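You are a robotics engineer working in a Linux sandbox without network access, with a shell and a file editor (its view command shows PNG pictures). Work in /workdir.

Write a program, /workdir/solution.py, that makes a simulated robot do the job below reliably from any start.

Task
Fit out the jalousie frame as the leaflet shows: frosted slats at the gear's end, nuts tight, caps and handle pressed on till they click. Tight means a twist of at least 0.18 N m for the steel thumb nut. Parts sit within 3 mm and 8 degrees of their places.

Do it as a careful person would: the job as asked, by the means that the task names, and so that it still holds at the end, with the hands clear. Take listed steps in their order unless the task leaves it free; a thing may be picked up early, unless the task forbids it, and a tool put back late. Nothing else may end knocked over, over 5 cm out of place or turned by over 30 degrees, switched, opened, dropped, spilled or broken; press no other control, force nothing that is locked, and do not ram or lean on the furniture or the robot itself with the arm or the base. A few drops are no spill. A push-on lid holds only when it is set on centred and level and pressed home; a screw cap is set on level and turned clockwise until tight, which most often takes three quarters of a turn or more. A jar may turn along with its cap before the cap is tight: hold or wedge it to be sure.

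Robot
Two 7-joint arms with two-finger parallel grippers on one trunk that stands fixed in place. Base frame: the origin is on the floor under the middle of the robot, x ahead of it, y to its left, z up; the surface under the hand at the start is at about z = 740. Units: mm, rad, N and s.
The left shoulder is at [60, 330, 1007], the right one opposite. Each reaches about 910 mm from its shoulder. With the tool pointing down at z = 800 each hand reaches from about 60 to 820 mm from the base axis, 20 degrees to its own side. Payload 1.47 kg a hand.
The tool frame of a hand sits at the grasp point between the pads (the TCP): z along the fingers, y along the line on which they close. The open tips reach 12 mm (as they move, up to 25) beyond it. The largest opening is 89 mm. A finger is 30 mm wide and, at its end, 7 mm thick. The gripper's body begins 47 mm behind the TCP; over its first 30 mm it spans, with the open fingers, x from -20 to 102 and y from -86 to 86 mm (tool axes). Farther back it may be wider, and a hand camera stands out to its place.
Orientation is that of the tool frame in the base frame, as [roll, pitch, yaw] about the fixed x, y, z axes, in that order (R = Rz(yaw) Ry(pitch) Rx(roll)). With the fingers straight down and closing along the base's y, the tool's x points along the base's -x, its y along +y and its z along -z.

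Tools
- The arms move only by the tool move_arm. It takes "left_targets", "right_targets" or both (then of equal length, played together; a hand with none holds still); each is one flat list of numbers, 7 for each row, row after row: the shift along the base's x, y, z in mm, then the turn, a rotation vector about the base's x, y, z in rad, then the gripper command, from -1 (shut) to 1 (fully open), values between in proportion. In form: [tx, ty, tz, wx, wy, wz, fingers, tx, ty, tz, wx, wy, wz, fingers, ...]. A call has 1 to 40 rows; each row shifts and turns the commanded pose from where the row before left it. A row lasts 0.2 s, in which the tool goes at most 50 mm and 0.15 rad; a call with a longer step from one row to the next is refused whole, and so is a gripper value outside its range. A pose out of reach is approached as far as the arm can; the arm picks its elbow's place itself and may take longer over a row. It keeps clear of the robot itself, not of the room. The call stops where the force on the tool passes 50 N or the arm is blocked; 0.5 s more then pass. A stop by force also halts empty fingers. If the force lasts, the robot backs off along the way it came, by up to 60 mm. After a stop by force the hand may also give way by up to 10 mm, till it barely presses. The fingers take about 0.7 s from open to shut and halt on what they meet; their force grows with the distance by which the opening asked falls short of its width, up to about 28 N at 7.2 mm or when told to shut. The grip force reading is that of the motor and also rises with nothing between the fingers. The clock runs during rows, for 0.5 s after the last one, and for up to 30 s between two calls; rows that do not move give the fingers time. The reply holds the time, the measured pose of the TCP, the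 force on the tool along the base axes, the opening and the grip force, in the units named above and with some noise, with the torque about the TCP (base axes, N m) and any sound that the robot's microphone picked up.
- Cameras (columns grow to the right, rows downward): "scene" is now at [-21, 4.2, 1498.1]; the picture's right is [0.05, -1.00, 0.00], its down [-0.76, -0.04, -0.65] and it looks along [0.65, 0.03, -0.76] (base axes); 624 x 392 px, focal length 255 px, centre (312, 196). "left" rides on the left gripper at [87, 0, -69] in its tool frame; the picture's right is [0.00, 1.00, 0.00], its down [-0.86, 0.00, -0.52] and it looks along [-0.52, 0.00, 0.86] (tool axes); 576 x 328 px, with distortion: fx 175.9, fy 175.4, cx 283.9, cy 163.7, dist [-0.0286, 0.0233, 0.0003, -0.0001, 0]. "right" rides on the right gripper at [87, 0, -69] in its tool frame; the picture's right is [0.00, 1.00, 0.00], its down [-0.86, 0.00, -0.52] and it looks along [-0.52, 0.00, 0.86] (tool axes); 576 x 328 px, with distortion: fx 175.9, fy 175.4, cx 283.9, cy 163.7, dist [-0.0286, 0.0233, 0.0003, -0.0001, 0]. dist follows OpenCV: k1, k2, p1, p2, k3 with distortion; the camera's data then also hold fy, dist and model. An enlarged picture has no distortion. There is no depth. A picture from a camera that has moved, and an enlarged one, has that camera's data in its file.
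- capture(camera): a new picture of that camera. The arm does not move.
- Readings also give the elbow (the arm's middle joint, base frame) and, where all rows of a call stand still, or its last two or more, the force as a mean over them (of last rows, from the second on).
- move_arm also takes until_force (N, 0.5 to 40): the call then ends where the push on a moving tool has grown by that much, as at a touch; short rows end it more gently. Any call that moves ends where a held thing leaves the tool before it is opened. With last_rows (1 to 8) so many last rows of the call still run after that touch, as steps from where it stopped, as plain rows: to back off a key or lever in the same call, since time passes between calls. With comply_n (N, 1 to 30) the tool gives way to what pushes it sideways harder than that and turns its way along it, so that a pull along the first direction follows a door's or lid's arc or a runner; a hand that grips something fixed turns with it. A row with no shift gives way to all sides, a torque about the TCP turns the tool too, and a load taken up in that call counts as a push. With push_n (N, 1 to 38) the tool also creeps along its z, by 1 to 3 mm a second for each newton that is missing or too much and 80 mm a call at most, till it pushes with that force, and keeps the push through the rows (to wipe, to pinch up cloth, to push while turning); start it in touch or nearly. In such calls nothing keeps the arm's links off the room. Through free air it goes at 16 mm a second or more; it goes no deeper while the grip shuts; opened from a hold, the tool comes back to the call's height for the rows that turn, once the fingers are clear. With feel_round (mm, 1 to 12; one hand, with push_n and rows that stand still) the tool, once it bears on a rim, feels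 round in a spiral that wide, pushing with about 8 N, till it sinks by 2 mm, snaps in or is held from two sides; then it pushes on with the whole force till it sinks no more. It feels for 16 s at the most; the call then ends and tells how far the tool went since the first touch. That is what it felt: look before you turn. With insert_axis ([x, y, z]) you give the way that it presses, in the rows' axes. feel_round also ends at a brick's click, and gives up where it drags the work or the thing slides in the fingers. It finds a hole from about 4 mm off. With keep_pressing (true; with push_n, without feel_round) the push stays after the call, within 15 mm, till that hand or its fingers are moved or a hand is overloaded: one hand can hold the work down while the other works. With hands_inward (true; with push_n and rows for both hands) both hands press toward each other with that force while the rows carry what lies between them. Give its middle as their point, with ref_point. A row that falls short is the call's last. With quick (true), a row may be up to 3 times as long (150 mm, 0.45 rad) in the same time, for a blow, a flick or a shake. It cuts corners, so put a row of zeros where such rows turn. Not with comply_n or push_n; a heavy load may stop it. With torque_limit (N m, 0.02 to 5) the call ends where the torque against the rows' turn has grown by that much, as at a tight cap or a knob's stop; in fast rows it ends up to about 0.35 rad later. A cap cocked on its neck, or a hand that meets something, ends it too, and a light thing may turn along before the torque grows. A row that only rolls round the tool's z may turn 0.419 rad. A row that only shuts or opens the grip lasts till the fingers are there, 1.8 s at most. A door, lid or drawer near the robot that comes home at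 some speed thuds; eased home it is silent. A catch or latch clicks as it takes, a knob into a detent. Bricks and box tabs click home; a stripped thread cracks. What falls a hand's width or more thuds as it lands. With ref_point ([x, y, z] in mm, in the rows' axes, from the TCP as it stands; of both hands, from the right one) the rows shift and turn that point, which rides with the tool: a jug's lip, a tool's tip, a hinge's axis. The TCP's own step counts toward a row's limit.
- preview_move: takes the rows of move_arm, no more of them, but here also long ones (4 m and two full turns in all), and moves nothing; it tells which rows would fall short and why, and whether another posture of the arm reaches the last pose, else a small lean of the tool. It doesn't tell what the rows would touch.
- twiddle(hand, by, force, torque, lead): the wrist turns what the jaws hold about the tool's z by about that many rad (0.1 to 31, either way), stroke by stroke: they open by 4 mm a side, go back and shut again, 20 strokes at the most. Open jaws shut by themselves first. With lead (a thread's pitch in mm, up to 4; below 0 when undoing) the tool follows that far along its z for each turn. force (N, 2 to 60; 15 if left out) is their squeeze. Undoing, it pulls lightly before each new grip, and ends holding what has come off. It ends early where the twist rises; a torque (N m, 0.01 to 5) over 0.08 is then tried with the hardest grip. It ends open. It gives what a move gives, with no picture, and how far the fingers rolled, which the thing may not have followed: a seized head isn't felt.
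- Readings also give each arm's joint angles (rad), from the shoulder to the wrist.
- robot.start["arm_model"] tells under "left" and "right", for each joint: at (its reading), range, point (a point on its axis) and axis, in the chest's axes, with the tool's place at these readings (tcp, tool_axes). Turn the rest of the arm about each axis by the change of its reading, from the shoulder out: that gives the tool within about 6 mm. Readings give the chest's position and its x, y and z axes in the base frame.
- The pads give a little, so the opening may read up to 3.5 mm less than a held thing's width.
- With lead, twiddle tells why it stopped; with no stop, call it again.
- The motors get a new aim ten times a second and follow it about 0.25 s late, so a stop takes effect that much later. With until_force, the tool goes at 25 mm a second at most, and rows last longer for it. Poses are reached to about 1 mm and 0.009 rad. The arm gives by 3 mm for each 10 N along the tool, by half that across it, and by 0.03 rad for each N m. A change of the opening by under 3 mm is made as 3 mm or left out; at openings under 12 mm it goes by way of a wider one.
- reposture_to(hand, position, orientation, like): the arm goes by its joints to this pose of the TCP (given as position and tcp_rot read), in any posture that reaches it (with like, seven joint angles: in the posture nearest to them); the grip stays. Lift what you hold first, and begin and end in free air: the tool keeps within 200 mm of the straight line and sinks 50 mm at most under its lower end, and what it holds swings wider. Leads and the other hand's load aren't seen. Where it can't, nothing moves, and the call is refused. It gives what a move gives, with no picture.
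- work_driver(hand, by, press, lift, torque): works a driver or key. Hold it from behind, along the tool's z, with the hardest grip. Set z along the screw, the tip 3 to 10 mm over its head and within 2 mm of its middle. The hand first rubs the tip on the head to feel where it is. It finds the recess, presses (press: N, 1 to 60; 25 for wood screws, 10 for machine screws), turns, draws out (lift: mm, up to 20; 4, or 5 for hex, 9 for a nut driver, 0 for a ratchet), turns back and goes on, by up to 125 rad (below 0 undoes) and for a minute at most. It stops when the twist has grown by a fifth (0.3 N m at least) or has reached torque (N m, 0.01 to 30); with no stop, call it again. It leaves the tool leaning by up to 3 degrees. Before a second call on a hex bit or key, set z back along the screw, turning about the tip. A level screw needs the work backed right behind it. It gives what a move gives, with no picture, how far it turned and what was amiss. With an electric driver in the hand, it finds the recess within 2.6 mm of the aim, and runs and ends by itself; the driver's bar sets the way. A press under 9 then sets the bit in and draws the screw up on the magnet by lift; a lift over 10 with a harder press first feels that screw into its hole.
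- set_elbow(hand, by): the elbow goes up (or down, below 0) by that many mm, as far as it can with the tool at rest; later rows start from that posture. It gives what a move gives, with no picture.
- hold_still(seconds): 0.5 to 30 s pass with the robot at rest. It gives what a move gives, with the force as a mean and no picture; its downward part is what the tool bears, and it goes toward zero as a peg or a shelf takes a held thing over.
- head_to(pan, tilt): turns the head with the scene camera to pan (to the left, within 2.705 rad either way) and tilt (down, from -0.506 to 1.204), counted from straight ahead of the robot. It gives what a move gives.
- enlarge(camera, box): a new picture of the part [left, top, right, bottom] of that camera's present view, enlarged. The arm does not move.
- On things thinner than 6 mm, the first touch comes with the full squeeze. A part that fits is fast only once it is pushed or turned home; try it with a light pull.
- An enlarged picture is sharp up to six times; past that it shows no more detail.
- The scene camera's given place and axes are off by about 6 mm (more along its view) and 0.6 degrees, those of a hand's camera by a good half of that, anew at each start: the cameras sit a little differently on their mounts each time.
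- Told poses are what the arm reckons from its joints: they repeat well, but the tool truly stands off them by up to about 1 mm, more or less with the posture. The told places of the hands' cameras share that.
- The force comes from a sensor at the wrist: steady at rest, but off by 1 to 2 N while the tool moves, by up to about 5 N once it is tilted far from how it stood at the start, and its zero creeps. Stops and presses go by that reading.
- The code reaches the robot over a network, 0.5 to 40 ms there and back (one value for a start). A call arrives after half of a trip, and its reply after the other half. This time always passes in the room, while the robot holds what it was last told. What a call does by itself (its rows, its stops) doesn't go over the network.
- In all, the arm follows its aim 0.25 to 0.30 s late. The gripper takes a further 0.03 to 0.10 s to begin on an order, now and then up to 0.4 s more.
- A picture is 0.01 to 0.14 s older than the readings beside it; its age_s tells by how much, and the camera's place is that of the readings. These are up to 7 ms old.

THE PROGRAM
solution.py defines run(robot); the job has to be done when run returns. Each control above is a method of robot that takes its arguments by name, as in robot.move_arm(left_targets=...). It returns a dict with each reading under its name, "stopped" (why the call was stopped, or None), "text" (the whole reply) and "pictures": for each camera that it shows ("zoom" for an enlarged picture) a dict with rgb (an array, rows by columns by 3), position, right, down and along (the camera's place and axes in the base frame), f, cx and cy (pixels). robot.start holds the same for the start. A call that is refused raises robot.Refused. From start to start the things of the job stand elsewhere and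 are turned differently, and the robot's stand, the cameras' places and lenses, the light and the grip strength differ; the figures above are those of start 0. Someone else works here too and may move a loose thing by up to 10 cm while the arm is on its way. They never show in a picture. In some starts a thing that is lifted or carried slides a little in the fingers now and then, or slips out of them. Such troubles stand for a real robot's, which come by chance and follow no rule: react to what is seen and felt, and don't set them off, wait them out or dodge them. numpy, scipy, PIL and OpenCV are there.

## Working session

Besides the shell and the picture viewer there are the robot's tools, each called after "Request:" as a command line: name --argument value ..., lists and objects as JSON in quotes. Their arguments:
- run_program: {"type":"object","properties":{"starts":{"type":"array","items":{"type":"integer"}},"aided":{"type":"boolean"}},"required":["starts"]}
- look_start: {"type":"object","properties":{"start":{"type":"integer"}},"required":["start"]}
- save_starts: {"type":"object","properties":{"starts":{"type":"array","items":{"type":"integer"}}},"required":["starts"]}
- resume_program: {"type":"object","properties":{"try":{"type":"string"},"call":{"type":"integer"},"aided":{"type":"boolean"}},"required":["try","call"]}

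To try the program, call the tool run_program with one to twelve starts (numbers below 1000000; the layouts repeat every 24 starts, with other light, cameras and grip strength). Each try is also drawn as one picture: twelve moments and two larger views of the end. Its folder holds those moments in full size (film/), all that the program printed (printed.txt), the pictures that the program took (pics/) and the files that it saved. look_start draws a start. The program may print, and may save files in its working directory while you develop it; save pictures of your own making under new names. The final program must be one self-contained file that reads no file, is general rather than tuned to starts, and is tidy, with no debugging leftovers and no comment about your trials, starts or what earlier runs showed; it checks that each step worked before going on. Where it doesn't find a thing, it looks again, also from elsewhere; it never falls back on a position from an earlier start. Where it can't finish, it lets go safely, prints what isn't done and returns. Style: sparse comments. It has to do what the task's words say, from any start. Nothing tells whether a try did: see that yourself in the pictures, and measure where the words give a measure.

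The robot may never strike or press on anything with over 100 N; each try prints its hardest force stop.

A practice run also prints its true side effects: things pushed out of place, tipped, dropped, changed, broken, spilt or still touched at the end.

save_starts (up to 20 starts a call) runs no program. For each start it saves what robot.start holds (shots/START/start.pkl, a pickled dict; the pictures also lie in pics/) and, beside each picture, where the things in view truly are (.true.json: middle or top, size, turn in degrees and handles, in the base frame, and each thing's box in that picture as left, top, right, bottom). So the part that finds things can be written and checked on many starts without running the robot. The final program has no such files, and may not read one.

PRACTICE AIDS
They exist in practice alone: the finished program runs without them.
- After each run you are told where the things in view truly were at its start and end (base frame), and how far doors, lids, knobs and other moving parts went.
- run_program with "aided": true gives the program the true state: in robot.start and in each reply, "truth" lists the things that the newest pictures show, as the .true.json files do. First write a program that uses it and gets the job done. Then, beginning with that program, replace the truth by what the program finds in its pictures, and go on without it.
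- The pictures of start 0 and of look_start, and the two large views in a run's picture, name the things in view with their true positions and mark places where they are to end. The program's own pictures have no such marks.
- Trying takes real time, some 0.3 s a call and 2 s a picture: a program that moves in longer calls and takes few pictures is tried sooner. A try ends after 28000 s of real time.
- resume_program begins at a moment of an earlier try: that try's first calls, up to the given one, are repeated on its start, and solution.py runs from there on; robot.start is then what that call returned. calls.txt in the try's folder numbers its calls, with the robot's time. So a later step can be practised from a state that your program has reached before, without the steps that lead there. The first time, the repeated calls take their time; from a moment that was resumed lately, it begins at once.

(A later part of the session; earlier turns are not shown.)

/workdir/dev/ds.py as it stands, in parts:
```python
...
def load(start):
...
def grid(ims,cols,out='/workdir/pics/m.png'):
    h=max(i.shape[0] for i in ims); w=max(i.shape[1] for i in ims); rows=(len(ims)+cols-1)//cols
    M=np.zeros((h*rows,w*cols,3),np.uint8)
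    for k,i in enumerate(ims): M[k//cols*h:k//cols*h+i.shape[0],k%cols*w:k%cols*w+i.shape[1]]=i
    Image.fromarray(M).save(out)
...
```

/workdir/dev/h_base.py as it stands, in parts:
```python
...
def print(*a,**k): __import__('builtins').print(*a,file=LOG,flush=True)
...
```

```bash
cd /workdir; cat src/p5_job.py
```

```text
# The job

# Heights over the table: of a part's middle when it is home, and of the top of what takes it.
SEATS = {'slat': 51.3, 'bar': 44.5, 'cap': 58, 'spindle': 36, 'housing': 33.5, 'nut': 41.3, 'handle': 65}
MOUTHS = {'slat': 72, 'bar': 62, 'cap': 62, 'spindle': 20, 'housing': 64, 'nut': 40, 'handle': 64}
SPANS = {'slat': 430, 'bar': 380, 'housing': 190, 'cap': 140, 'spindle': 150, 'nut': 140, 'handle': 150}
THREAD, TIGHT = 6.0, 0.3
SURE = 0.42
LYING = {'cap': 90, 'nut': 77, 'spindle': 90, 'handle': 92}


class Job:
    def __init__(self, robot):
        self.link = Link(robot)
        self.left, self.right = Arm(self.link, 'left'), Arm(self.link, 'right')
        picture = robot.start['pictures']['scene']
        self.head = pose(picture['position'], np.c_[picture['right'], picture['down'], picture['along']])
        self.optics = picture['f'], np.array([picture['cx'], picture['cy']]), np.array(picture['rgb'].shape[1::-1])
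        self.lens = np.zeros(6)
        self.fixtures, self.parts = {}, []

    def other(self, arm):
        return self.right if arm is self.left else self.left

    def solids(self, without=None):
        return list(self.fixtures.values()) + [(part.shape, part.X) for part in self.parts if part is not without]

    def obstacles(self, without=None):
        return np.vstack([out_of(X, shape.cloud()) for shape, X in self.solids(without)] + [np.zeros(3)])

    # Moving

    def travel(self, arm, T, q):
        """Takes the tool to T, over whatever stands in between."""
        points = self.obstacles(arm.part)
        home = arm.solve(arm.home)
        for z, by_home in ((0, False), (870, False), (910, False), (960, False), (1030, False), (1030, True)):
            A, B = raised(arm, arm.aim, z), raised(arm, T, z)
            qa, qb = arm.solve(A, arm.joints) if z else arm.joints, arm.solve(B, q)
            if qa is None or qb is None:
                continue
            stops = [qa, home, qb] if by_home else [qa, qb]
            if all(passable(arm, a, b, points) for a, b in zip(stops, stops[1:])):
                break
        else:
            raise Trouble('there is no free way')
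        stopped = (z > arm.aim[2, 3] and arm.line(A) or by_home and arm.jump(arm.home, home)
                   or arm.jump(B, qb) or z > T[2, 3] and arm.line(T))
        if stopped:
            raise Trouble(stopped)

    def park(self, arm):
        if norm(arm.X[:3, 3] - arm.home[:3, 3]) > 20:
            self.travel(arm, arm.home, arm.solve(arm.home))

    # Looking

    def overview(self, target, span):
        """A scene picture about span mm wide."""
        f, centre, size = self.optics
        q = into(self.head, np.array(target, float))
        half = size / np.clip(size[0] * q[2] / f / span, 1, 6) / 2
        middle = np.clip(centre + f * q[:2] / q[2], half, size - half)
        self.link.settle()
        hands = [(hand_shape(round(arm.width)), arm.X) for arm in (self.left, self.right)]
        return Photo(self.link.enlarge('scene', np.r_[middle - half, middle + half]), self.lens, hands)

    def look(self, arm, target, offset, span, yaws=(0, -40, 40, -90, 90, -140, 140)):
        """A hand picture about span mm wide, from about offset (outward, leftward, up) of the target."""
        self.park(self.other(arm))
        if arm.width < 80:
            arm.open_to(89)
        out = unit((target - arm.shoulder) * [1, 1, 0])
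        points, options = self.obstacles(), []
        for back, up, yaw, lean in itertools.product(range(0, 201, 40), (0, 40, 90), yaws, (31, 15, 0, 45, -15)):
            eye = target + (offset[0] - back) * out + offset[1] * np.cross(EZ, out) + (offset[2] + up) * EZ
            R = pointing(np.arctan2(out[1], out[0]) + yaw * DEG, lean * DEG)
            T, ray = pose(eye - R @ LENS_AT, R), unit(target - eye) @ R
            if arm.stretch(T) < 630 and abs(ray[1]) < 0.6 and -0.62 < ray[0] < 0.1:
                options.append((back / 40 + up / 40 + abs(yaw - yaws[0]) / 60 + 2 * angle(ray, LENS_ALONG), T))
        for _, T in sorted(options, key=lambda o: o[0])[:60]:
            q = posture(arm, T, points)
            if q is not None and free_room(arm, q, points) > 28:
                self.travel(arm, T, q)
                return arm.photo(target, span)
        raise Trouble('there is no place to look from')

    def find_frame(self):
        for span in (1050, 1500):
            photo = self.overview([700, 50, 800], span)
            turns = [(turn(yaw * DEG * EZ), TABLE) for yaw in np.arange(-12, 13, 1.5)]
            F = Sheet([photo], [670, 40, 775], span / 5, 3, 300).search([(BARE_FRAME, np.eye(4))], turns)[0][1]
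            F = refine(BARE_FRAME, F, [photo], [8, 8, 0.1], [0.01, 0.01, 0.05], (9, 6, 4, 3))
            if agreement(BARE_FRAME, F, [photo]) > 0.25:
                F = pose(F[:3, 3], turn(rotvec(F[:3, :3]) * EZ))
                self.fixtures['frame'] = FRAME, F
                self.find_leaflet(photo, F)
                return photo
        raise Trouble('the frame is not to be seen')

    def find_leaflet(self, photo, F):
        leans = [(F[:3, :3] @ turn(yaw * DEG * EZ) @ turn(0.5 * EY), TABLE) for yaw in range(-20, 21, 2)]
        sheet = Sheet([photo], out_of(F, np.array([210, 0, 0])), [60, 120], 3, 620)
        X = sheet.search([(LEAFLET, np.eye(4))], leans)[0][1]
        self.fixtures['leaflet'] = LEAFLET, refine(LEAFLET, X, [photo], [8, 8, 0.5], 0.03, (9, 6, 4, 3))

    def calibrate(self, arm):
        """Finds the frame as this arm reckons it, and how its camera sits."""
        F = self.fixtures['frame'][1]
        middle, photos = out_of(F, np.array([0, 15.0 * arm.sign, 35])), []
        for offset, yaws in (((0, 0, 290), (0,)), ((-110, 0, 260), (140, 110, 90)), ((-110, 0, 260), (-140, -110, -90)),
                             ((-60, 120, 250), (60, 30)), ((-60, -120, 250), (-60, -30))):
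            try:
                photos.append(self.look(arm, middle, offset, 620, yaws))
            except Trouble:
                continue
        if len(photos) > 2:
            turns = [(turn(yaw * DEG * EZ) @ F[:3, :3], TABLE) for yaw in range(-3, 4)]
            F = Sheet(photos[:1], F[:3, 3] + 35 * EZ, 30, 2, 300).search([(BARE_FRAME, np.eye(4))], turns)[0][1]
            for shape, reaches in ((BARE_FRAME, (14, 12, 9, 7, 5, 4)), (FRAME, (3, 3, 2, 2, 2, 2))):
                F = refine(shape, F, photos, [10, 10, 0.3], [1e-4, 1e-4, 0.03], reaches, lens=arm.lens)
        if len(photos) < 3 or agreement(FRAME, F, photos) < 0.5:
            raise Trouble(f'the {arm.side} camera does not make out the frame')
        arm.frame = F

    def get_bearings(self):
        for arm in (self.left, self.right):
            self.park(arm)
        photo = self.find_frame()
        seen = self.fixtures['frame'][1]
        for arm in (self.left, self.right):
            self.calibrate(arm)
        F = self.right.frame
        self.fixtures['frame'] = FRAME, F
        self.lens[3:] = rotvec(swing(into(photo.told, seen[:3, 3]), into(photo.told, F[:3, 3])))
        refine(BARE_FRAME, F, [photo], 0.1, 1e-4, (12, 9, 7, 5, 4, 3, 3), lens=self.lens)
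        self.find_leaflet(photo, F)

    def examine(self, arm, part):
        """Two close pictures of a part. Tells whether it is there."""
        side = 110 if part.place[1] < arm.shoulder[1] else -110
        photos = [self.look(arm, part.place, offset, SPANS[part.kind]) for offset in ((-10, 0, 230), (-50, side, 220))]
        if part.kind == 'slat':
            others = self.solids(part)
            X = refine(part.shape, part.X, photos, [4, 4, 0.5], [0.02, 0.02, 0.05], (5, 4, 3, 2, 1.5, 1.5), others)
            score = agreement(part.shape, X, photos, others)
        else:
            score, X = pinpoint(part.kind, photos, part.place, (TABLE, TABLE + (16 if part.kind == 'bar' else 9)))
        self.note('examine', part.kind, round(score, 2), X[:3, 3], angle(X[:3, 2], EZ) / DEG)
        if score > SURE:
            part.X = squared(part.kind, X)
        return score > SURE

    # Handling

    def take(self, arm, part, grasp, pick):
        """Grips a part, after a last look from just above, and lifts it."""
        height = part.top + 30 - TABLE - headroom(pick.T, grasp.width)
        hover = raised(arm, pick.T, pick.T[2, 3] + height)
        self.travel(arm, hover, pick.q)
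        photo, others = arm.photo(part.place, 0.85 * SPANS[part.kind]), self.solids(part)
        X = refine(part.shape, part.X, [photo], [2, 2, 0.2], [0.005, 0.005, 0.03], (3, 2, 1.5, 1, 1), others)
        score = merit(part.kind, X, [photo], others)
        self.note('hover', round(score, 2), X[:3, 3] - part.place, rotvec(X[:3, :3] @ part.X[:3, :3].T) / DEG)
        if score < 0.3:
            raise Trouble(f'the {part.kind} is no longer there')
        T, part.X = X @ inverse(part.X) @ pick.T, X
        arm.open_to(grasp.width + pick.slack)
        stopped = arm.line(moved(T, (height - 24) * EZ), 12) or arm.line(T, 3, until_force=4)
        if stopped and norm(arm.X[:3, 3] - T[:3, 3]) > 2.5:
            arm.line(hover)
            raise Trouble(f'the fingers met something beside the {part.kind}')
        arm.open_to(0)
        self.note('grip', arm.width, grasp.width, arm.X[:3, 3] - T[:3, 3], arm.read('ft_force'))
        if not -5 < arm.width - grasp.width < 2.5:
            arm.open_to(grasp.width + pick.slack)
            arm.line(hover)
            raise Trouble(f'the {part.kind} was missed')
        arm.part, arm.grasp = part, grasp
        arm.hold = moved(inverse(grasp.tool), (T[:3, 3] - arm.X[:3, 3]) @ T[:3, :3] * [1, 0, 1])
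        arm.shift(15 * EZ, 5)
        arm.line(raised(arm, arm.aim, T[2, 3] + (100 if part.kind == 'slat' else 50)), 12)

    def release(self, arm, slack):
        arm.part.X, arm.part.seen_by, arm.part = arm.X @ arm.hold, None, None
        arm.open_to(arm.grasp.width + slack)
        arm.shift(24 * EZ, 8)
        arm.line(raised(arm, arm.aim, arm.aim[2, 3] + 35), 20)

    def check_hold(self, arm):
        """Sees how the part really lies in the fingers. Returns the picture."""
        part = arm.part
        photo = arm.photo((arm.X @ arm.hold)[:3, 3] - 15 * EZ, SPANS[part.kind])
        T = arm.X
        X = T @ arm.hold
        pads = out_of(X, arm.grasp.middle)
        level = np.c_[np.cross(T[:3, 1], EZ), T[:3, 1], EZ]
        tried = []
        for sag, twist in itertools.product((0, 4, 9, 15), (0, -0.15, 0.15)):
            Q = turn(T[:3, 1] * twist)
            Y = pose(pads + Q @ (X[:3, 3] - pads) - sag * EZ, Q @ X[:3, :3])
            Y = refine(part.shape, Y, [photo], [1, 0.7, 2], [0.015, 0.06, 0.015], (4, 3, 2, 1.5, 1, 1), axes=level)
            tried.append((merit(part.kind, Y, [photo]) - 0.04 * bool(sag or twist), Y))
        score, Y = best_first(tried)[0]
        twist = rotvec(Y[:3, :3] @ X[:3, :3].T) @ T[:3, 1]
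        self.note('held', round(score, 2), Y[:3, 3] - X[:3, 3], round(twist / DEG, 1), arm.width)
        if score < 0.3:
            raise Trouble(f'the {part.kind} is not seen in the fingers')
        if abs(twist) < (1.5 if part.kind == 'slat' else 3) * DEG:
            twist = 0
        arm.hold = inverse(T) @ pose(Y[:3, 3], turn(T[:3, 1] * twist) @ X[:3, :3])
        return photo

    def frame_error(self, arm, photo):
        """How far the frame lies from where this arm reckons it, in this posture."""
        others = [(part.shape, arm.X @ arm.hold if part is arm.part else part.X) for part in self.parts]
        F = refine(FRAME, arm.frame, [photo], [0.7, 0.7, 0.1], [1e-4, 1e-4, 0.001], (2.5, 2, 1.5, 1, 1), others)
        return (F[:3, 3] - arm.frame[:3, 3]) * [1, 1, 0]

    def insert(self, arm, place):
        """Lowers the held part into its seat by feel."""
        kind, goal = arm.part.kind, place.T @ inverse(arm.grasp.tool)
        up, entry = goal[:3, 2], TABLE + MOUTHS[kind] - lowest(kind, goal)
        T = goal @ inverse(arm.hold)
        hover = raised(arm, T, T[2, 3] + entry + 12)
        self.travel(arm, hover, place.q)
        for _ in range(3):
            error = self.frame_error(arm, self.check_hold(arm))
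            G = moved(goal, error)
            T = G @ inverse(arm.hold)
            left = lambda: ((arm.X @ arm.hold)[:3, 3] - G[:3, 3]) @ up
            enough = {'cap': entry - 5, 'handle': entry - 5, 'nut': THREAD + 2.5}.get(kind, 3)
            arm.line(moved(T, (entry + 3) * up), 5, wait=1)
            for stage in range(5):
                if stage in (2, 4):
                    arm.rows([np.zeros(6)] * 2, push_n=8, feel_round=3, insert_axis=(-up).tolist())
                else:
                    arm.shift(-(left() + 4) * up, 2 if left() > 20 else 1.2, until_force=4 if stage == 0 else 8)
                self.note('down', stage, error, (arm.X @ arm.hold)[:3, 3] - G[:3, 3], arm.read('ft_force'), arm.width)
                if left() < enough:
                    return
            arm.shift((entry + 4 - left()) * up, 4)
            arm.line(hover, 6)
        raise Trouble(f'the {kind} does not go in')

    def press(self, arm, part, forces):
        """Presses on a part's top with shut fingertips. Tells whether it clicked."""
        top, clicks = np.r_[part.place[:2], part.top], self.link.clicks
        leans = [(pointing(yaw * DEG, lean * DEG), min(lean * 1.3, 13))
                 for yaw in range(0, 360, 15) for lean in range(0, 56, 5)]
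        T = np.array([pose(top - R @ [-side, 0, tip_reach(0)], R) for R, side in leans])
        push = Planner(self.obstacles(part)).cheapest(arm, 3 * strain(arm, T, 0), T, 0, (2,))
        if not push:
            raise Trouble(f'there is no way to press the {part.kind}')
        arm.open_to(0)
        self.travel(arm, raised(arm, push.T, push.T[2, 3] + 32), push.q)
        arm.line(moved(push.T, 8 * EZ), 12, wait=1)
        arm.shift(-16 * EZ, 1.5, until_force=3)
        self.note('touch', arm.X[:3, 3] - push.T[:3, 3], arm.read('ft_force'), push.T[:3, 2])
        for force in forces:
            if self.link.clicks == clicks:
                arm.rows([np.zeros(6)] * 8, push_n=force, insert_axis=[0, 0, -1])
                self.note('press', force, arm.X[:3, 3] - push.T[:3, 3], arm.read('ft_force'), self.link.clicks - clicks)
        arm.line(moved(push.T, 12 * EZ), 5)
        arm.line(raised(arm, arm.aim, arm.aim[2, 3] + 40), 20)
        return self.link.clicks > clicks

    def tighten(self, arm):
        turned = 0.0
        for _ in range(6):
            reply = self.link.call('twiddle', hand=arm.side, by=15, force=15, torque=TIGHT, lead=1.0)
            arm.aim, turned = arm.X, turned + reply['fingers rolled']
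            self.note('twiddle', turned, arm.X[:3, 3], reply['stopped'])
            if reply['stopped']:
                return 'torque' in reply['stopped']
        return False

    def height_off(self, arm, part, G):
        """How far a part stands above its goal, or None if it is not seen there."""
        photo, others = arm.photo(G[:3, 3], SPANS[part.kind]), self.solids(part)
        G, tried = moved(G, self.frame_error(arm, photo)), []
        for rise in (0, 3, 6, 10):
            X = refine(part.shape, moved(G, rise * EZ), [photo], [0.15, 0.15 + (part.kind == 'slat'), 2],
                       [0.01, 0.01, 0.03], (2, 1.5, 1, 1), others)
            tried.append((merit(part.kind, X, [photo], others), X))
        score, X = best_first(tried)[0]
        self.note('check', round(score, 2), X[:3, 3] - G[:3, 3], rotvec(X[:3, :3] @ G[:3, :3].T) / DEG)
        return X[2, 3] - G[2, 3] if score > 0.3 else None

    def set_down(self, arm, place):
        goal = place.T @ inverse(arm.grasp.tool)
        self.travel(arm, raised(arm, place.T, place.T[2, 3] + 40), place.q)
        self.check_hold(arm)
        T = goal @ inverse(arm.hold)
        arm.line(moved(T, 6 * EZ), 10, wait=1)
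        arm.line(moved(T, -5 * EZ), 1, until_force=2.5)
        self.note('set down', arm.X[:3, 3] - T[:3, 3])
        self.release(arm, place.slack)

    def patch(self, part, arms):
        """A free spot on the table within easy reach of the arms."""
        points = self.obstacles(part)[:, :2]
        F, room = self.fixtures['frame'][1], 150 if part.kind == 'bar' else 100
        spots = [out_of(F, np.array([x, y, 0]))[:2] for x in range(-300, 0, 20) for y in range(-560, 200, 20)]
        effort = lambda p: max(abs(norm(p - arm.shoulder[:2]) - 520) + abs(p[1] - arm.shoulder[1]) / 4 for arm in arms)
        return max(spots, key=lambda p: min(norm(points - p).min(), room) - effort(p) / 5)

    def rests(self, planner, part, mover, fitter, goals):
        """Lists of goals (cost, pose) on the table from which the fitter can go on."""
        kind, patch = part.kind, self.patch(part, (mover, fitter))
        laid = lambda R: pose(np.r_[patch, TABLE - lowest(kind, pose(R=R))], R)
        around = lambda tilt, span: [laid(turn(a * DEG * EZ) @ turn(tilt * DEG * EX)) for a in range(0, span, 30)]

        def onward(poses, goals, steepest):
            plans = [(planner.plan(fitter, Part(kind, X), goals, steepest), X) for X in poses]
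            return [(found[0], X) for found, X in plans if found]

        standing = [(0, laid(np.eye(3)))]
        if kind in ('cap', 'nut') or kind == 'spindle' and part.tilt < 0.3:
            yield standing
        elif kind in ('bar', 'housing', 'handle'):
            yield onward(around(0, 180), goals, STEEPEST[kind])
        if kind == 'nut':
            yield onward(around(LYING[kind], 360), standing, 180)
        elif kind in LYING:
            yield onward(around(LYING[kind], 360), goals, STEEPEST[kind])

    def choose(self, part, fitter, mover, G):
        """A plan that takes the part to G, or else nearer to that, and whether it does the first."""
        planner, goals = Planner(self.obstacles(part)), self.goals(part.kind, G)
        found = mover is fitter and planner.plan(fitter, part, goals, STEEPEST[part.kind])
        if found:
            return found, True
        for rests in filter(None, self.rests(planner, part, mover, fitter, goals)):
            found = planner.plan(mover, part, rests) or planner.plan(mover, part, rests, rough=True)
            if found:
                return found, False
        raise Trouble(f'there is no way to grip the {part.kind}')

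    def seat(self, arm, kind, x, y):
        return arm.frame @ pose([x, y, SEATS[kind]], turn((kind == 'handle') * np.pi / 2 * EZ))

    def goals(self, kind, G):
        goals = [(0, G)]
        if kind == 'slat':
            mouth = moved(G, (TABLE + MOUTHS[kind] - 6 - G[2, 3]) * EZ)
            goals += [(3 + a, mouth @ pose(R=turn(-a * DEG * EY)) @ pose([0, 0, 37.5 - 10])) for a in (2, 4, 6, 8)]
        return goals

    def advance(self, arm, part, G):
        """Fits a part, or else lays it ready for that. Tells whether it is fitted."""
        kind = part.kind
        near = norm((part.place - arm.shoulder)[:2]) < 740 or part.place[1] * arm.sign > 0
        mover = arm if near else self.other(arm)
        if not self.examine(mover, part):
            raise Trouble(f'the {kind} is not where it was')
        (cost, grasp, pick, place), final = self.choose(part, arm, mover, G)
        self.note('plan', kind, mover.side, 'final' if final else 'stage', 'cost %.1f leans %.0f/%.0f w %d slack %d/%d' % (
            cost, angle(pick.T[:3, 2], -EZ) / DEG, angle(place.T[:3, 2], -EZ) / DEG, grasp.width, pick.slack, place.slack),
            into(grasp.tool, grasp.middle), grasp.middle, place.T[:3, 3], place.T[:3, 2])
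        self.take(mover, part, grasp, pick)
        if not final:
            self.set_down(mover, place)
            return False
        self.insert(arm, place)
        if kind == 'nut':
            self.tighten(arm)
        self.release(arm, place.slack)
        part.X = G
        if kind in ('cap', 'handle'):
            self.height_off(arm, part, G)
            self.press(arm, part, (15, 22, 30, 38))
        self.height_off(arm, part, G)
        part.fitted = True
        return True


def squared(kind, X):
    """X set upright if it nearly is."""
    if kind == 'bar' and X[2, 2] < 0:
        X = X @ pose(R=turn(np.pi * EX))
    if angle(X[:3, 2], EZ) < 4 * DEG:
        X = pose(X[:3, 3], swing(X[:3, 2], EZ) @ X[:3, :3])
    return X
```

```bash
cd /workdir; for f in h_base h_mech h_mech2 bench t_plan ds cal t_spot mont h_collect; do echo "#### $f"; cat dev/$f.py; done; ls runs shots; du -sh runs shots; df -h /workdir | tail -1
```

```text
#### h_base

import pickle, time, os, traceback
np.set_printoptions(precision=2,suppress=True,linewidth=200)
NAMES={'worm spindle':'spindle','gear housing':'housing','keeper cap':'cap','steel thumb nut':'nut','tee handle':'handle','link bar':'bar','frosted glass slat':'slat','green glass slat':'slat'}
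LOG=open('log.txt','w')
def print(*a,**k): __import__('builtins').print(*a,file=LOG,flush=True)
def note(self,*a): print('[%6.1f]'%self.link.readings['t'],*a)
Job.note=note
_call=Link.call
VERBOSE=[False]
def call(self,name,**a):
    r=_call(self,name,**a)
    if VERBOSE[0] or (r['stopped'] and 'as much as was asked' not in r['stopped']) or 'out of reach' in r['text'] or 'click' in r['text'] or 'sound' in r['text'].lower() or 'hear' in r['text'].lower():
        print('    <',name,{k:v for k,v in a.items() if 'targets' not in k and k not in('like','position','orientation')},'|',' / '.join(l for l in r['text'].splitlines() if not l.startswith(('left_','right_','chest','head pan','left joints','right joints')))[:600])
    return r
Link.call=call
def from_truth(job,T):
    job.parts=[]
    for t in T:
        k=NAMES.get(t['name']); c=np.array(t['centre'],float); R=turn((t['yaw']+90)*DEG*EZ)
        if k: job.parts.append(Part(k,pose(c+[0,0,.5*(k=='slat')],R@turn(t['tilt']*DEG*EX)),'frosted' in t['name']))
        if t['name']=='slat holder': job.fixtures['rack']=RACK,pose([*c[:2],TABLE],R)
        if t['name']=='fittings board': job.fixtures['board']=BOARD,pose([*c[:2],TABLE],R)
def truth_of(robot):
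    import glob, json
    mine=[t for t in robot.start['truth'] if t['name'] in NAMES]
    for f in sorted(glob.glob('/workdir/dev/truth*.json')):
        T=json.load(open(f))['T']
        if sum(any(norm(np.array(t['centre'])-u['centre'])<2 for u in T) for t in mine)>=max(3,.8*len(mine)): return T
#### h_mech
def run(robot):
    job=Job(robot); job.get_bearings(); L,R=job.left,job.right
    job.note('frames',L.frame[:3,3],R.frame[:3,3],L.lens,R.lens,job.lens,job.fixtures['leaflet'][1][:3,3])
    from_truth(job,truth_of(robot))
    steps=[(L,'slat',x,0) for x in ROWS]+[(R,'bar',0,-PIN_Y),(L,'bar',0,PIN_Y)]+[(a,'cap',x,a.sign*PIN_Y) for a in(R,L) for x in(-90,90)]
    steps+=[(R,'spindle',*GEAR[:2]),(R,'housing',*GEAR[:2]),(R,'nut',GEAR[0]+40,GEAR[1]),(R,'nut',GEAR[0]-40,GEAR[1]),(R,'handle',*GEAR[:2])]
    for arm,k,x,y in steps:
        part=min((p for p in job.parts if p.kind==k and not p.fitted and (k!='slat' or p.frosted==(x<0))),key=lambda p:p.place[0])
        job.note('=====',k,x,y,'cpu %.0f'%time.process_time())
        try:
            for i in range(4):
                if job.advance(arm,part,job.seat(arm,k,x,y)): break
        except Trouble as e:
            job.note('TROUBLE',e)
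            if L.part or R.part: break
    for a in(L,R): job.park(a)
    job.overview(R.frame[:3,3]+[0,-40,30],620)
#### h_mech2
def run(robot):
    job=Job(robot); job.get_bearings(); L,R=job.left,job.right
    job.note('frames',L.frame[:3,3],R.frame[:3,3],L.lens,R.lens,job.lens,job.fixtures['leaflet'][1][:3,3])
    from_truth(job,truth_of(robot))
    steps=[(R,'bar',0,-PIN_Y)]+[(R,'cap',x,-PIN_Y) for x in(90,-90)]
    steps+=[(R,'spindle',*GEAR[:2]),(R,'housing',*GEAR[:2]),(R,'handle',*GEAR[:2])]
    for arm,k,x,y in steps:
        part=min((p for p in job.parts if p.kind==k and not p.fitted and (k!='slat' or p.frosted==(x<0))),key=lambda p:p.place[0]+(1000 if x>0 else -1000)*p.tilt)
        job.note('=====',k,x,y,'cpu %.0f'%time.process_time())
        try:
            for i in range(4):
                if job.advance(arm,part,job.seat(arm,k,x,y)): break
        except Trouble as e:
            job.note('TROUBLE',e)
            if L.part or R.part: break
    for a in(L,R): job.park(a)
    job.overview(R.frame[:3,3]+[0,-40,30],620)
#### bench
from ds import *
import json
class Fake:
    Refused=RuntimeError
    def __init__(s,start): s.start=pickle.load(open(f'/workdir/shots/{start}/start.pkl','rb'))
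def truth(start):
    f=glob.glob(f'/workdir/runs/01[0-1]_start{start}/data.pkl')
    c=f'/workdir/dev/truth{start}.json'
    if not os.path.exists(c):
        if f:
            d=pickle.load(open(f[-1],'rb')); T=d['truth']; F=d['F'][:3,3]
        json.dump(dict(T=T,F=[round(F[0]/50-.1)*50+5,round(F[1]/50-.5)*50+25]),open(c,'w'))
    return json.load(open(c))
def setup(start,F=None):
    job=Job(Fake(start)); d=truth(start); T=d['T']
    Fx=pose([*(F or d['F']),TABLE]); job.left.frame=job.right.frame=Fx; job.fixtures['frame']=FRAME,Fx
    for t in T:
        k=NAMES.get(t['name']); c=np.array(t['centre'],float); R=turn((t['yaw']+90)*DEG*EZ)
        if k:
            X=pose(c+[0,0,.5*(k=='slat')],R@turn(t['tilt']*DEG*EX))
            if lowest(k,X)<TABLE: X[2,3]+=TABLE-lowest(k,X)
            job.parts.append(Part(k,X,'frosted' in t['name']))
        if t['name']=='slat holder': job.fixtures['rack']=RACK,pose([*c[:2],TABLE],R)
        if t['name']=='fittings board': job.fixtures['board']=BOARD,pose([*c[:2],TABLE],R)
        if 'leaflet' in t['name']: job.fixtures['leaflet']=LEAFLET,pose(np.r_[c[:2]-R[:2,0]*75,TABLE],R@turn(.5*EY))
    return job
def steps(job):
    L,R=job.left,job.right
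    s=[(L,'slat',x,0) for x in ROWS]+[(R,'bar',0,-PIN_Y),(L,'bar',0,PIN_Y)]+[(a,'cap',x,a.sign*PIN_Y) for a in(R,L) for x in(-90,90)]
    return s+[(R,'spindle',*GEAR[:2]),(R,'housing',*GEAR[:2]),(R,'nut',GEAR[0]+40,GEAR[1]),(R,'nut',GEAR[0]-40,GEAR[1]),(R,'handle',*GEAR[:2])]
if __name__=='__main__':
    for s in range(12):
        d=truth(s); print(s,d['F'],[(t['centre'],t['yaw']) for t in d['T'] if 'leaflet' in t['name']])
#### t_plan
from bench import *
kinds=sys.argv[1].split(',')
for s in map(int,sys.argv[2:]):
    job=setup(s); print('start',s,job.right.frame[:2,3])
    for arm,k,x,y in steps(job):
        c=[p for p in job.parts if p.kind==k and not p.fitted and (k!='slat' or p.frosted==(x<0))]
        if not c: print('   no',k); continue
        part=min(c,key=lambda p:p.place[0]); G=job.seat(arm,k,x,y); t=time.time(); log='(%.0f,%.0f t%.0f)'%(*part.place[:2],part.tilt/DEG)
        for i in range(4 if k in kinds or kinds==['all'] else 0):
            near=norm((part.place-arm.shoulder)[:2])<740 or part.place[1]*arm.sign>0
            mover=arm if near else job.other(arm)
            try: (cost,g,pk,pl),final=job.choose(part,arm,mover,G)
            except Trouble as e: log+=' FAIL'; break
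            part.X=pl.T@inverse(g.tool)
            log+=' %s%s c%.1f w%d l%.0f/%.0f'%(mover.side[0],'' if final else '>(%.0f,%.0f t%.0f)'%(*part.place[:2],part.tilt/DEG),cost,g.width,angle(pk.T[:3,2],-EZ)/DEG,angle(pl.T[:3,2],-EZ)/DEG)
            if final: break
        else: log+=' LOOP' if k in kinds or kinds==['all'] else ''
        if k in kinds or kinds==['all']: print('  ',k,x,y,log,'%.0fs'%(time.time()-t),flush=True)
        part.X,part.fitted=G,True
#### ds
import pickle, glob, sys, time, os
_src=''.join(open('/workdir/src/'+f).read() for f in sorted(os.listdir('/workdir/src')) if f.startswith('p') and f.endswith('.py'))
exec(compile(_src,'src','exec'))
sys.path.insert(0,'/workdir/dev')
from PIL import Image
np.set_printoptions(precision=2,suppress=True,linewidth=170)
def load(start):
    f=sorted(glob.glob(f'/workdir/runs/01[0-2]_start{start}/data.pkl'))[-1]
    d=pickle.load(open(f,'rb')); lens={c:np.zeros(6) for c in('left','right','scene')}
    for x in d['data']:
        p=dict(x['pic']); p['rgb']=cv2.imdecode(p['rgb'],1)
        x['ph']=Photo(p,lens[x['cam']],[(hand_outline(x['width']),x['X'])] if x['cam']!='scene' else [])
    d['lens']=lens
    d['get']=lambda tag,cam=None:[x['ph'] for x in d['data'] if x['tag']==tag and cam in(None,x['cam'])]
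    return d
def overlay(ph,items,scale=1.5,colour=(0,255,0)):
    im=cv2.resize(np.ascontiguousarray(ph.rgb),None,fx=scale,fy=scale,interpolation=cv2.INTER_CUBIC)
    for shape,X in items:
        P,T=shape.outline(into(X,ph.camera[:3,3])); P=out_of(X,P); P=P[ph.shows(P)]
        for u,v in ph.project(P): cv2.circle(im,(int(((u+.5)*scale-.5)*8),int(((v+.5)*scale-.5)*8)),4,colour,-1,cv2.LINE_AA,3)
    return im
def grid(ims,cols,out='/workdir/pics/m.png'):
    h=max(i.shape[0] for i in ims); w=max(i.shape[1] for i in ims); rows=(len(ims)+cols-1)//cols
    M=np.zeros((h*rows,w*cols,3),np.uint8)
    for k,i in enumerate(ims): M[k//cols*h:k//cols*h+i.shape[0],k%cols*w:k%cols*w+i.shape[1]]=i
    Image.fromarray(M).save(out)
NAMES={'worm spindle':'spindle','gear housing':'housing','keeper cap':'cap','steel thumb nut':'nut','tee handle':'handle','link bar':'bar','frosted glass slat':'slat','green glass slat':'slat'}
#### cal
from ds import *
def calibrate(d):
    F0=d['F']; Fs={}
    for cam in('left','right'):
        ph=d['get']('calib',cam); lens=d['lens'][cam]
        F=Sheet(ph[:1],F0[:3,3]+[0,0,35],25,2,300).search([(BARE_FRAME,np.eye(4))],[(turn(a*DEG*EZ)@F0[:3,:3],TABLE) for a in np.arange(-2,3,1)])[0][1]
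        F=refine(BARE_FRAME,F,ph,[10,10,.3],[1e-4,1e-4,.03],[14,12,9,7,5,4],lens=lens)
        F=pose([round(F[0,3]/50-.1)*50+5,round(F[1,3]/50-.5)*50+25,740])
        F=refine(FRAME,F,ph,.2,[1e-4,1e-4,.001],[4,3,3,2,2,2,2],lens=lens); Fs[cam]=F
    lens=d['lens']['scene']; ph=d['get']('scene')
    refine(BARE_FRAME,F,ph,.1,1e-4,[20,16,12,9,7,5,4,3],lens=lens)
    refine(FRAME,F,ph+d['get']('scene_tile'),.1,1e-4,[3,3,2,2],lens=lens)
    d['F']=F
    return F
def ground(ph,z):
    C=ph.camera; r=C[:3,:3]@np.r_[(ph.size/2-ph.centre)/ph.f,1]; return C[:3,3]+r*(z-C[2,3])/r[2]
#### t_spot
from cal import *
for s in map(int,sys.argv[1:]):
    d=load(s); F=calibrate(d); t=time.time(); print('start',s,d['lens']['scene'],round(agreement(FRAME,F,d['get']('scene')),2))
    found={k:[] for k in KINDS[1:]}
    for ph in d['get']('scene_tile'):
        m=ground(ph,752); sh=Sheet([ph],m,[230,260],1.2,70); sh.floor=TABLE
        big=Sheet([ph],m,[230,260],1.6,130); big.floor=TABLE+16
        for k in found: found[k]+=spot(k,ph,big if k=='bar' else sh)
    for k in found:
        T=[x for x in d['truth'] if NAMES.get(x['name'])==k]; out=[]
        for sc,X in distinct(sorted(found[k],key=lambda f:-f[0]),len(T)+2,15):
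            e=[norm(np.array(x['centre'])-X[:3,3]) for x in T]
            out.append('%.2f%s'%(sc,'*%.0f'%min(e) if min(e)<20 else '(%.0f,%.0f)'%tuple(X[:2,3])))
        print('  ',k,len(T),out)
    print('   time',round(time.time()-t,1))
#### mont
import sys, glob
from PIL import Image, ImageDraw
def mont(files,out,cols=3,rot=0,scale=1.0,label=True):
    ims=[Image.open(f).convert('RGB') for f in files]
    if rot: ims=[i.rotate(rot,expand=True) for i in ims]
    if scale!=1: ims=[i.resize((int(i.width*scale),int(i.height*scale)),Image.LANCZOS) for i in ims]
    w=max(i.width for i in ims); h=max(i.height for i in ims)
    rows=(len(ims)+cols-1)//cols
    M=Image.new('RGB',(w*cols,h*rows))
    for k,i in enumerate(ims):
        if label: ImageDraw.Draw(i).text((3,3),files[k].split('/')[-1],fill=(255,255,0))
        M.paste(i,((k%cols)*w,(k//cols)*h))
    M.save(out)
if __name__=='__main__':
    import argparse
    a=argparse.ArgumentParser(); a.add_argument('files',nargs='+'); a.add_argument('-o',default='/workdir/pics/m.png'); a.add_argument('-c',type=int,default=3); a.add_argument('-r',type=int,default=0); a.add_argument('-s',type=float,default=1)
    a=a.parse_args(); mont(a.files,a.o,a.c,a.r,a.s)
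#### h_collect

import pickle
def run(robot):
    link=Link(robot); A={s:Arm(link,s) for s in('left','right')}; data=[]; truth={}
    raw=robot.enlarge
    def enl(camera,box):
        r=raw(camera=camera,box=box); p=r['pictures']['zoom']
        for t in r.get('truth',[]): truth[(t['name'],tuple(t['centre']))]=t
        a=A.get(camera); data.append(dict(pic=p,cam=camera,tag=tag,X=a.X if a else None,width=a.width if a else None))
        return p
    link.enlarge=lambda camera,box: enl(camera,[int(round(x)) for x in box])
    def go(a,X):
        q=a.solve(X)
        if q is None: print('no ik',X[:3,3]); return False
        try: a.jump(X,q)
        except Trouble as e: print(e,X[:3,3]); return False
        return True
    def view(P,dist,yaw,lean):
        R=pointing(yaw*DEG,lean*DEG); return pose(P-R@(LENS_AT+dist*LENS_ALONG),R)
    park={s:pose([300,a.sign*560,1080],pointing(a.sign*0.7)) for s,a in A.items()}
    for s,a in A.items(): go(a,park[s])
    sc=robot.start['pictures']['scene']; C=pose(sc['position'],np.c_[sc['right'],sc['down'],sc['along']])
    def scene(P,zoom):
        q=into(C,np.array(P,float)); half=np.array([624,392])/zoom/2; m=np.clip([312,196]+sc['f']*q[:2]/q[2],half,[624,392]-half)
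        return Photo(link.enlarge('scene',np.r_[m-half,m+half]),np.zeros(6))
    tag='scene'; k=255/sc['f']
    ph=scene([720,70,800],2.6*k)
    _,F=Sheet([ph],[670,60,775],160,3,300).search([(BARE_FRAME,np.eye(4))],[(turn(a*DEG*EZ),TABLE) for a in np.arange(-6,7,1.5)])[0]
    tag='scene_rack'; scene([660,420,780],3.5*k)
    tag='scene_tile'
    for x,y in((480,-140),(480,-450),(780,-140),(780,-470)): scene([x,y,750],min(6,5.5*k))
    c=F[:3,3]+[0,0,35]
    for s,a in A.items():
        tag='calib'
        for P,dist,yaw,lean in ((c+[-20,0,0],290,0,31),(c+[-40,0,0],290,a.sign*150,0),(c+[-40,40*a.sign,0],270,-a.sign*90,10),(c+[-30,0,0],290,a.sign*50,5)):
            if go(a,view(P,dist,yaw,lean)): a.photo(P,1.5)
        T=list(truth.values())
        if s=='left':
            tag='rack'; P=np.mean([t['centre'] for t in T if 'glass' in t['name']],0)
            go(a,view(P-[30,0,0],330,0,31)); a.photo(P,1.8); a.shift([-130,0,0]); a.photo(P,1.8)
        else:
            tag='tile'
            for x in(500,760):
                go(a,view(np.array([x,-290,750.]),400,0,31))
                for dx,y in((-40,-130),(-40,-450),(110,-130),(110,-450)): a.photo(np.array([x+dx,y,750.]),3)
            for i,t in enumerate(list(truth.values())):
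                if not any(w in t['name'] for w in('cap','nut','handle','spindle','housing','bar')): continue
                P=np.array(t['centre']); tag=('close',t['name'],tuple(P)); d=P-a.shoulder; yaw=np.arctan2(d[1],d[0]); u=unit(d*[1,1,0]); v=np.cross(EZ,u)
                back=max(0,norm(d[:2])-780)+15; z={'link bar':2.2,'gear housing':4}.get(t['name'],5.5)
                sd=-1 if P[1]>-330 else 1
                if go(a,view(P-u*back,230,yaw/DEG,31)):
                    a.photo(P,z); a.shift(sd*110*v-30*u); a.photo(P,z)
        go(a,park[s])
    for d in data:
        d['pic']=dict(d['pic']); d['pic']['rgb']=cv2.imencode('.png',d['pic']['rgb'])[1]
    pickle.dump(dict(data=data,truth=list(truth.values()),F=F),open('data.pkl','wb'))
runs:
002_start1
003_start0
004_start0
005_start0
006_start0
007_start0
008_start0
009_start1
010_start1
011_start0
011_start10
011_start11
011_start2
011_start3
011_start4
011_start5
011_start6
011_start7
011_start8
011_start9
012_start0
013_start0
014_start0
015_start0
016_start0
016_start1
016_start4
016_start5
017_start0
017_start17
017_start4
017_start5

shots:
0
1
10
11
12
13
14
15
16
17
18
19
2
3
4
5
6
7
8
9
661M	runs
54M	shots
/dev/vda        252G  2.1G   80G   3% /
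```

View /workdir/start0/pics/000_scene.png

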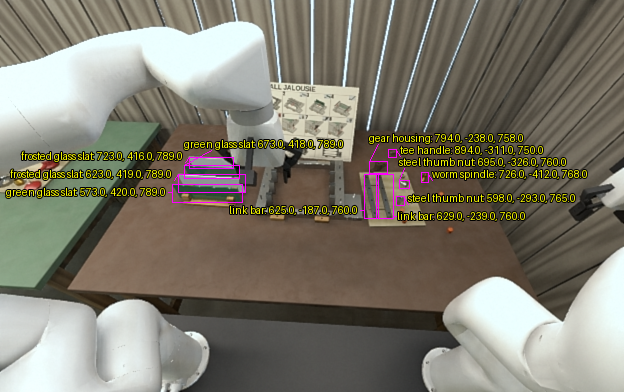

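```bash
cd /workdir/dev; cat > t_list.py <<'E'
import json
N={'worm spindle':'sp','gear housing':'ho','keeper cap':'cap','steel thumb nut':'nut','tee handle':'ha','link bar':'bar','frosted glass slat':'F','green glass slat':'G','slat holder':'rack','fittings board':'board'}
for s in range(20):
    d=json.load(open(f'truth{s}.json')); print(s,d['F'])
    o=[]
    for t in sorted(d['T'],key=lambda t:t['name']):
        n=N.get(t['name'],t['name'])
        if n in 'FG': o.append('%s(%d,%d)'%(n,*t['centre'][:2])); continue
        o.append('%s(%d,%d,%d y%d%s)'%(n,*t['centre'],t['yaw'],' t%d'%t['tilt'] if t.get('tilt',0)>2 else ''))
    print('   ',' '.join(o))
E
python3 t_list.py
```

```text
0 [655, 75]
    board(631,-265,751 y-86) F(623,419) F(723,416) ho(794,-238,758 y-139 t8) G(573,420) G(673,418) jalousie leaflet(938,81,873 y-94) cap(555,-296,758 y-86) cap(513,-299,758 y-86) cap(651,-465,749 y167) cap(487,-453,749 y-136) bar(625,-187,760 y-86) bar(629,-239,760 y-86) rack(648,418,761 y-92) nut(598,-293,765 y-86) nut(695,-326,760 y-20 t77) ha(894,-311,750 y169 t112) sp(726,-412,768 y-57)
1 [705, 25]
    board(735,-345,751 y-90) F(584,323) F(684,328) ho(458,-485,753 y-148) G(534,321) G(634,326) jalousie leaflet(995,24,873 y-85) cap(657,-370,758 y-90) cap(561,-372,749 y104) cap(754,-507,749 y90) cap(541,-431,749 y-36) bar(735,-267,760 y-90) bar(735,-319,760 y-90) rack(609,325,761 y-87) nut(700,-370,765 y-90) nut(693,-517,751 y-172 t76) ha(799,-391,759 y-103 t112) sp(575,-490,768 y41)
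2 [655, 75]
    board(685,-295,751 y-90) F(587,403) F(686,390) ho(807,-342,762 y-81) G(537,410) G(636,396) jalousie leaflet(936,60,873 y-86) cap(592,-327,758 y156) cap(453,-238,749 y66) cap(519,-393,749 y-117) cap(577,-449,749 y34) bar(685,-217,760 y-90) bar(685,-269,760 y-90) rack(612,400,761 y-98) nut(637,-330,760 y94 t76) nut(664,-508,751 y-6 t76) ha(747,-469,750 y79 t112) sp(404,-261,768 y39)
3 [655, -25]
    board(710,-385,751 y-86) F(631,320) F(729,303) ho(850,-586,753 y136) G(582,329) G(680,311) jalousie leaflet(944,-50,873 y-90) cap(638,-430,758 y138) cap(581,-363,758 y108) cap(638,-466,758 y-86) cap(509,-405,749 y-142) bar(705,-308,760 y-86) bar(709,-360,760 y-86) rack(656,316,761 y-100) nut(707,-416,760 y-164 t76) nut(700,-575,751 y-1 t76) ha(779,-454,757 y140 t93) sp(715,-210,768 y-96)
4 [655, -25]
    board(685,-395,751 y-90) F(635,336) F(734,352) ho(913,-404,753 y-7) G(586,327) G(685,344) jalousie leaflet(959,-97,873 y-91) cap(607,-420,758 y-90) cap(490,-436,749 y-5) cap(549,-526,749 y102) cap(427,-376,749 y179) bar(685,-321,760 y-86) bar(685,-369,760 y-90) rack(660,340,761 y-80) nut(650,-420,765 y-90) nut(641,-515,751 y-1 t76) ha(677,-568,750 y175 t112) sp(613,-284,751 y-2 t81)
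5 [655, 75]
    board(697,-311,751 y-89) F(588,405) F(686,427) ho(722,-145,753 y-121) G(540,394) G(637,416) jalousie leaflet(954,79,873 y-88) cap(608,-364,758 y156) cap(578,-338,758 y-89) cap(539,-476,749 y74) cap(439,-370,749 y28) bar(696,-233,760 y-89) bar(697,-285,760 y-89) rack(613,410,761 y-77) nut(660,-365,760 y9 t76) nut(670,-457,751 y23 t76) ha(777,-395,757 y98 t92) sp(871,-402,749 y-89 t90)
6 [655, 25]
    board(685,-345,751 y-90) F(644,335) F(742,356) ho(830,-515,753 y-152) G(595,324) G(693,345) jalousie leaflet(950,2,873 y-93) cap(607,-370,758 y-90) cap(419,-310,749 y-28) cap(576,-425,758 y83) cap(516,-397,749 y118) bar(685,-267,760 y-90) bar(685,-319,760 y-90) rack(668,340,761 y-78) nut(649,-390,761 y65 t80) nut(631,-500,751 y176 t76) ha(745,-494,750 y-166 t112) sp(520,-240,749 y-172 t90)
7 [655, 75]
    board(685,-295,751 y-90) F(731,430) F(820,386) ho(926,-246,753 y40) G(686,453) G(775,408) jalousie leaflet(934,35,873 y-90) cap(607,-320,758 y-90) cap(408,-171,749 y162) cap(666,-459,749 y-104) cap(437,-424,749 y116) bar(685,-220,760 y-87) bar(685,-269,760 y-90) rack(753,419,761 y-117) nut(650,-320,765 y-90) nut(683,-503,751 y156 t76) ha(767,-457,750 y-143 t112) sp(582,-185,751 y-9 t81)
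8 [655, 75]
    board(685,-295,751 y-90) F(686,414) F(785,428) ho(681,-142,753 y23) G(637,406) G(735,421) jalousie leaflet(946,81,873 y-89) cap(575,-326,758 y-113) cap(399,-271,749 y-60) cap(662,-453,749 y155) cap(364,-338,749 y-89) bar(685,-217,760 y-90) bar(685,-269,760 y-90) rack(711,417,761 y-82) nut(650,-320,765 y-90) nut(651,-420,751 y-74 t77) ha(699,-351,759 y155 t112) sp(502,-249,768 y-45)
9 [655, -25]
    board(685,-395,751 y-90) F(609,312) F(702,276) ho(750,-420,762 y-90) G(562,330) G(656,294) jalousie leaflet(929,3,873 y-85) cap(607,-420,758 y-90) cap(466,-371,749 y95) cap(607,-470,758 y-90) cap(556,-568,749 y37) bar(685,-317,760 y-90) bar(685,-369,760 y-90) rack(632,303,761 y-111) nut(650,-420,765 y-90) nut(678,-524,751 y-39 t76) ha(682,-596,750 y-41 t112) sp(880,-330,768 y12)
10 [655, 25]
    board(707,-365,751 y-90) F(573,348) F(658,401) ho(697,-198,753 y-80) G(531,321) G(616,374) jalousie leaflet(927,-10,873 y-90) cap(629,-390,758 y-90) cap(446,-310,749 y-172) cap(632,-457,758 y52) cap(465,-506,749 y-23) bar(707,-287,760 y-90) bar(707,-339,760 y-90) rack(594,361,761 y-58) nut(672,-390,765 y-90) nut(610,-508,751 y134 t76) ha(743,-439,765 y0) sp(435,-424,768 y-25)
11 [655, 75]
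    board(687,-279,751 y-85) F(607,386) F(702,419) ho(698,-490,753 y36) G(560,370) G(654,403) jalousie leaflet(931,85,873 y-86) cap(611,-311,758 y-85) cap(471,-200,749 y110) cap(622,-366,758 y-133) cap(411,-303,749 y-156) bar(680,-201,760 y-85) bar(684,-253,760 y-85) rack(631,395,761 y-71) nut(654,-307,765 y-85) nut(658,-357,765 y-85) ha(716,-366,759 y-4 t115) sp(884,-432,768 y-123)
12 [655, 75]
    board(689,-273,751 y-92) F(642,426) F(739,451) ho(849,-360,759 y63 t7) G(594,413) G(691,438) jalousie leaflet(935,75,873 y-90) cap(418,-183,749 y141) cap(420,-231,749 y40) cap(603,-381,747 y-4 t89) cap(501,-283,749 y163) bar(692,-196,760 y-92) bar(690,-247,760 y-92) rack(666,432,789 y-76) nut(654,-297,765 y-92) nut(693,-452,751 y26 t76) ha(744,-360,757 y-152 t92) sp(505,-205,768 y-63)
13 [705, 125]
    board(735,-245,751 y-90) F(708,482) F(800,523) ho(810,-100,753 y-89) G(663,462) G(754,503) jalousie leaflet(985,125,873 y-90) cap(654,-285,758 y-18) cap(577,-225,749 y-112) cap(635,-433,749 y-24) cap(543,-368,749 y-172) bar(735,-167,760 y-90) bar(735,-219,760 y-90) rack(731,492,789 y-66) nut(700,-270,765 y-90) nut(685,-419,751 y-179 t76) ha(741,-331,757 y60 t92) sp(762,-413,768 y-176)
14 [655, 75]
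    board(685,-295,751 y-90) F(686,441) F(779,404) ho(849,-266,753 y-26) G(639,459) G(732,422) jalousie leaflet(935,75,873 y-90) cap(607,-320,758 y-90) cap(421,-313,749 y98) cap(594,-479,749 y125) cap(505,-353,749 y133) bar(685,-217,760 y-90) bar(685,-269,760 y-90) rack(709,431,789 y-112) nut(650,-320,765 y-90) nut(667,-502,751 y-132 t76) ha(725,-406,752 y-59 t104) sp(493,-192,768 y-71)
15 [655, 125]
    board(685,-245,751 y-90) F(603,482) F(702,470) ho(909,-195,753 y-164) G(553,488) G(652,476) jalousie leaflet(935,125,873 y-90) cap(607,-270,758 y-90) cap(480,-233,749 y-74) cap(566,-331,758 y-168) cap(476,-287,749 y53) bar(685,-167,760 y-90) bar(685,-219,760 y-90) rack(627,479,789 y-97) nut(650,-270,765 y-90) nut(708,-345,758 y-83 t61) ha(875,-333,750 y132 t112) sp(680,-74,768 y157)
16 [655, 75]
    board(685,-295,751 y-90) F(656,400) F(741,452) ho(730,-141,753 y-73) G(613,374) G(698,426) jalousie leaflet(935,75,873 y-90) cap(602,-335,758 y7) cap(448,-269,749 y151) cap(608,-394,758 y149) cap(518,-380,749 y-151) bar(685,-217,760 y-90) bar(685,-269,760 y-90) rack(677,413,789 y-59) nut(650,-320,765 y-90) nut(587,-441,751 y68 t76) ha(649,-496,750 y-170 t112) sp(698,20,768 y142)
17 [655, 175]
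    board(702,-183,751 y-90) F(603,509) F(691,463) ho(882,-361,753 y-123) G(558,532) G(647,486) jalousie leaflet(935,175,873 y-90) cap(623,-208,758 y-90) cap(556,-181,747 y-96 t89) cap(504,-225,749 y-152) cap(487,-359,749 y-13) bar(702,-105,760 y-90) bar(702,-157,760 y-90) rack(625,497,761 y-117) nut(666,-208,765 y-90) nut(649,-335,751 y-154 t76) ha(774,-223,759 y-165 t112) sp(435,-237,768 y124)
18 [655, 75]
    board(685,-295,751 y-90) F(641,384) F(737,413) ho(745,-139,753 y-18) G(593,370) G(689,399) jalousie leaflet(935,75,873 y-90) cap(607,-320,758 y-90) cap(556,-238,758 y-161) cap(607,-370,758 y-90) cap(471,-382,749 y35) bar(685,-217,760 y-90) bar(685,-269,760 y-90) rack(665,391,789 y-73) nut(703,-338,760 y145 t76) nut(650,-370,765 y-90) ha(703,-469,750 y89 t112) sp(860,-451,768 y178)
19 [705, 75]
    board(732,-278,751 y-88) F(597,424) F(697,428) ho(434,-60,753 y-124) G(547,423) G(647,426) jalousie leaflet(985,75,873 y-90) cap(656,-307,758 y-88) cap(565,-280,749 y-170) cap(602,-334,758 y50) cap(474,-241,749 y112) bar(730,-201,760 y-88) bar(732,-253,760 y-88) rack(622,425,761 y-88) nut(699,-306,765 y-88) nut(701,-355,765 y-88) ha(757,-439,750 y180 t112) sp(647,-426,768 y146)
```

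```bash
cd /workdir/dev; cat > t_view.py <<'E'
from cal import *
d=load(int(sys.argv[1])); ims=[]
for tag in sys.argv[2:]:
    ims+=[p.rgb for p in d['get'](tag)]
print([i.shape for i in ims])
grid(ims,2)
E
OMP_NUM_THREADS=1 python3 t_view.py 3 scene scene_rack scene_tile
```

```text
[(392, 624, 3), (392, 624, 3), (392, 624, 3), (392, 624, 3), (392, 624, 3), (392, 624, 3)]
```

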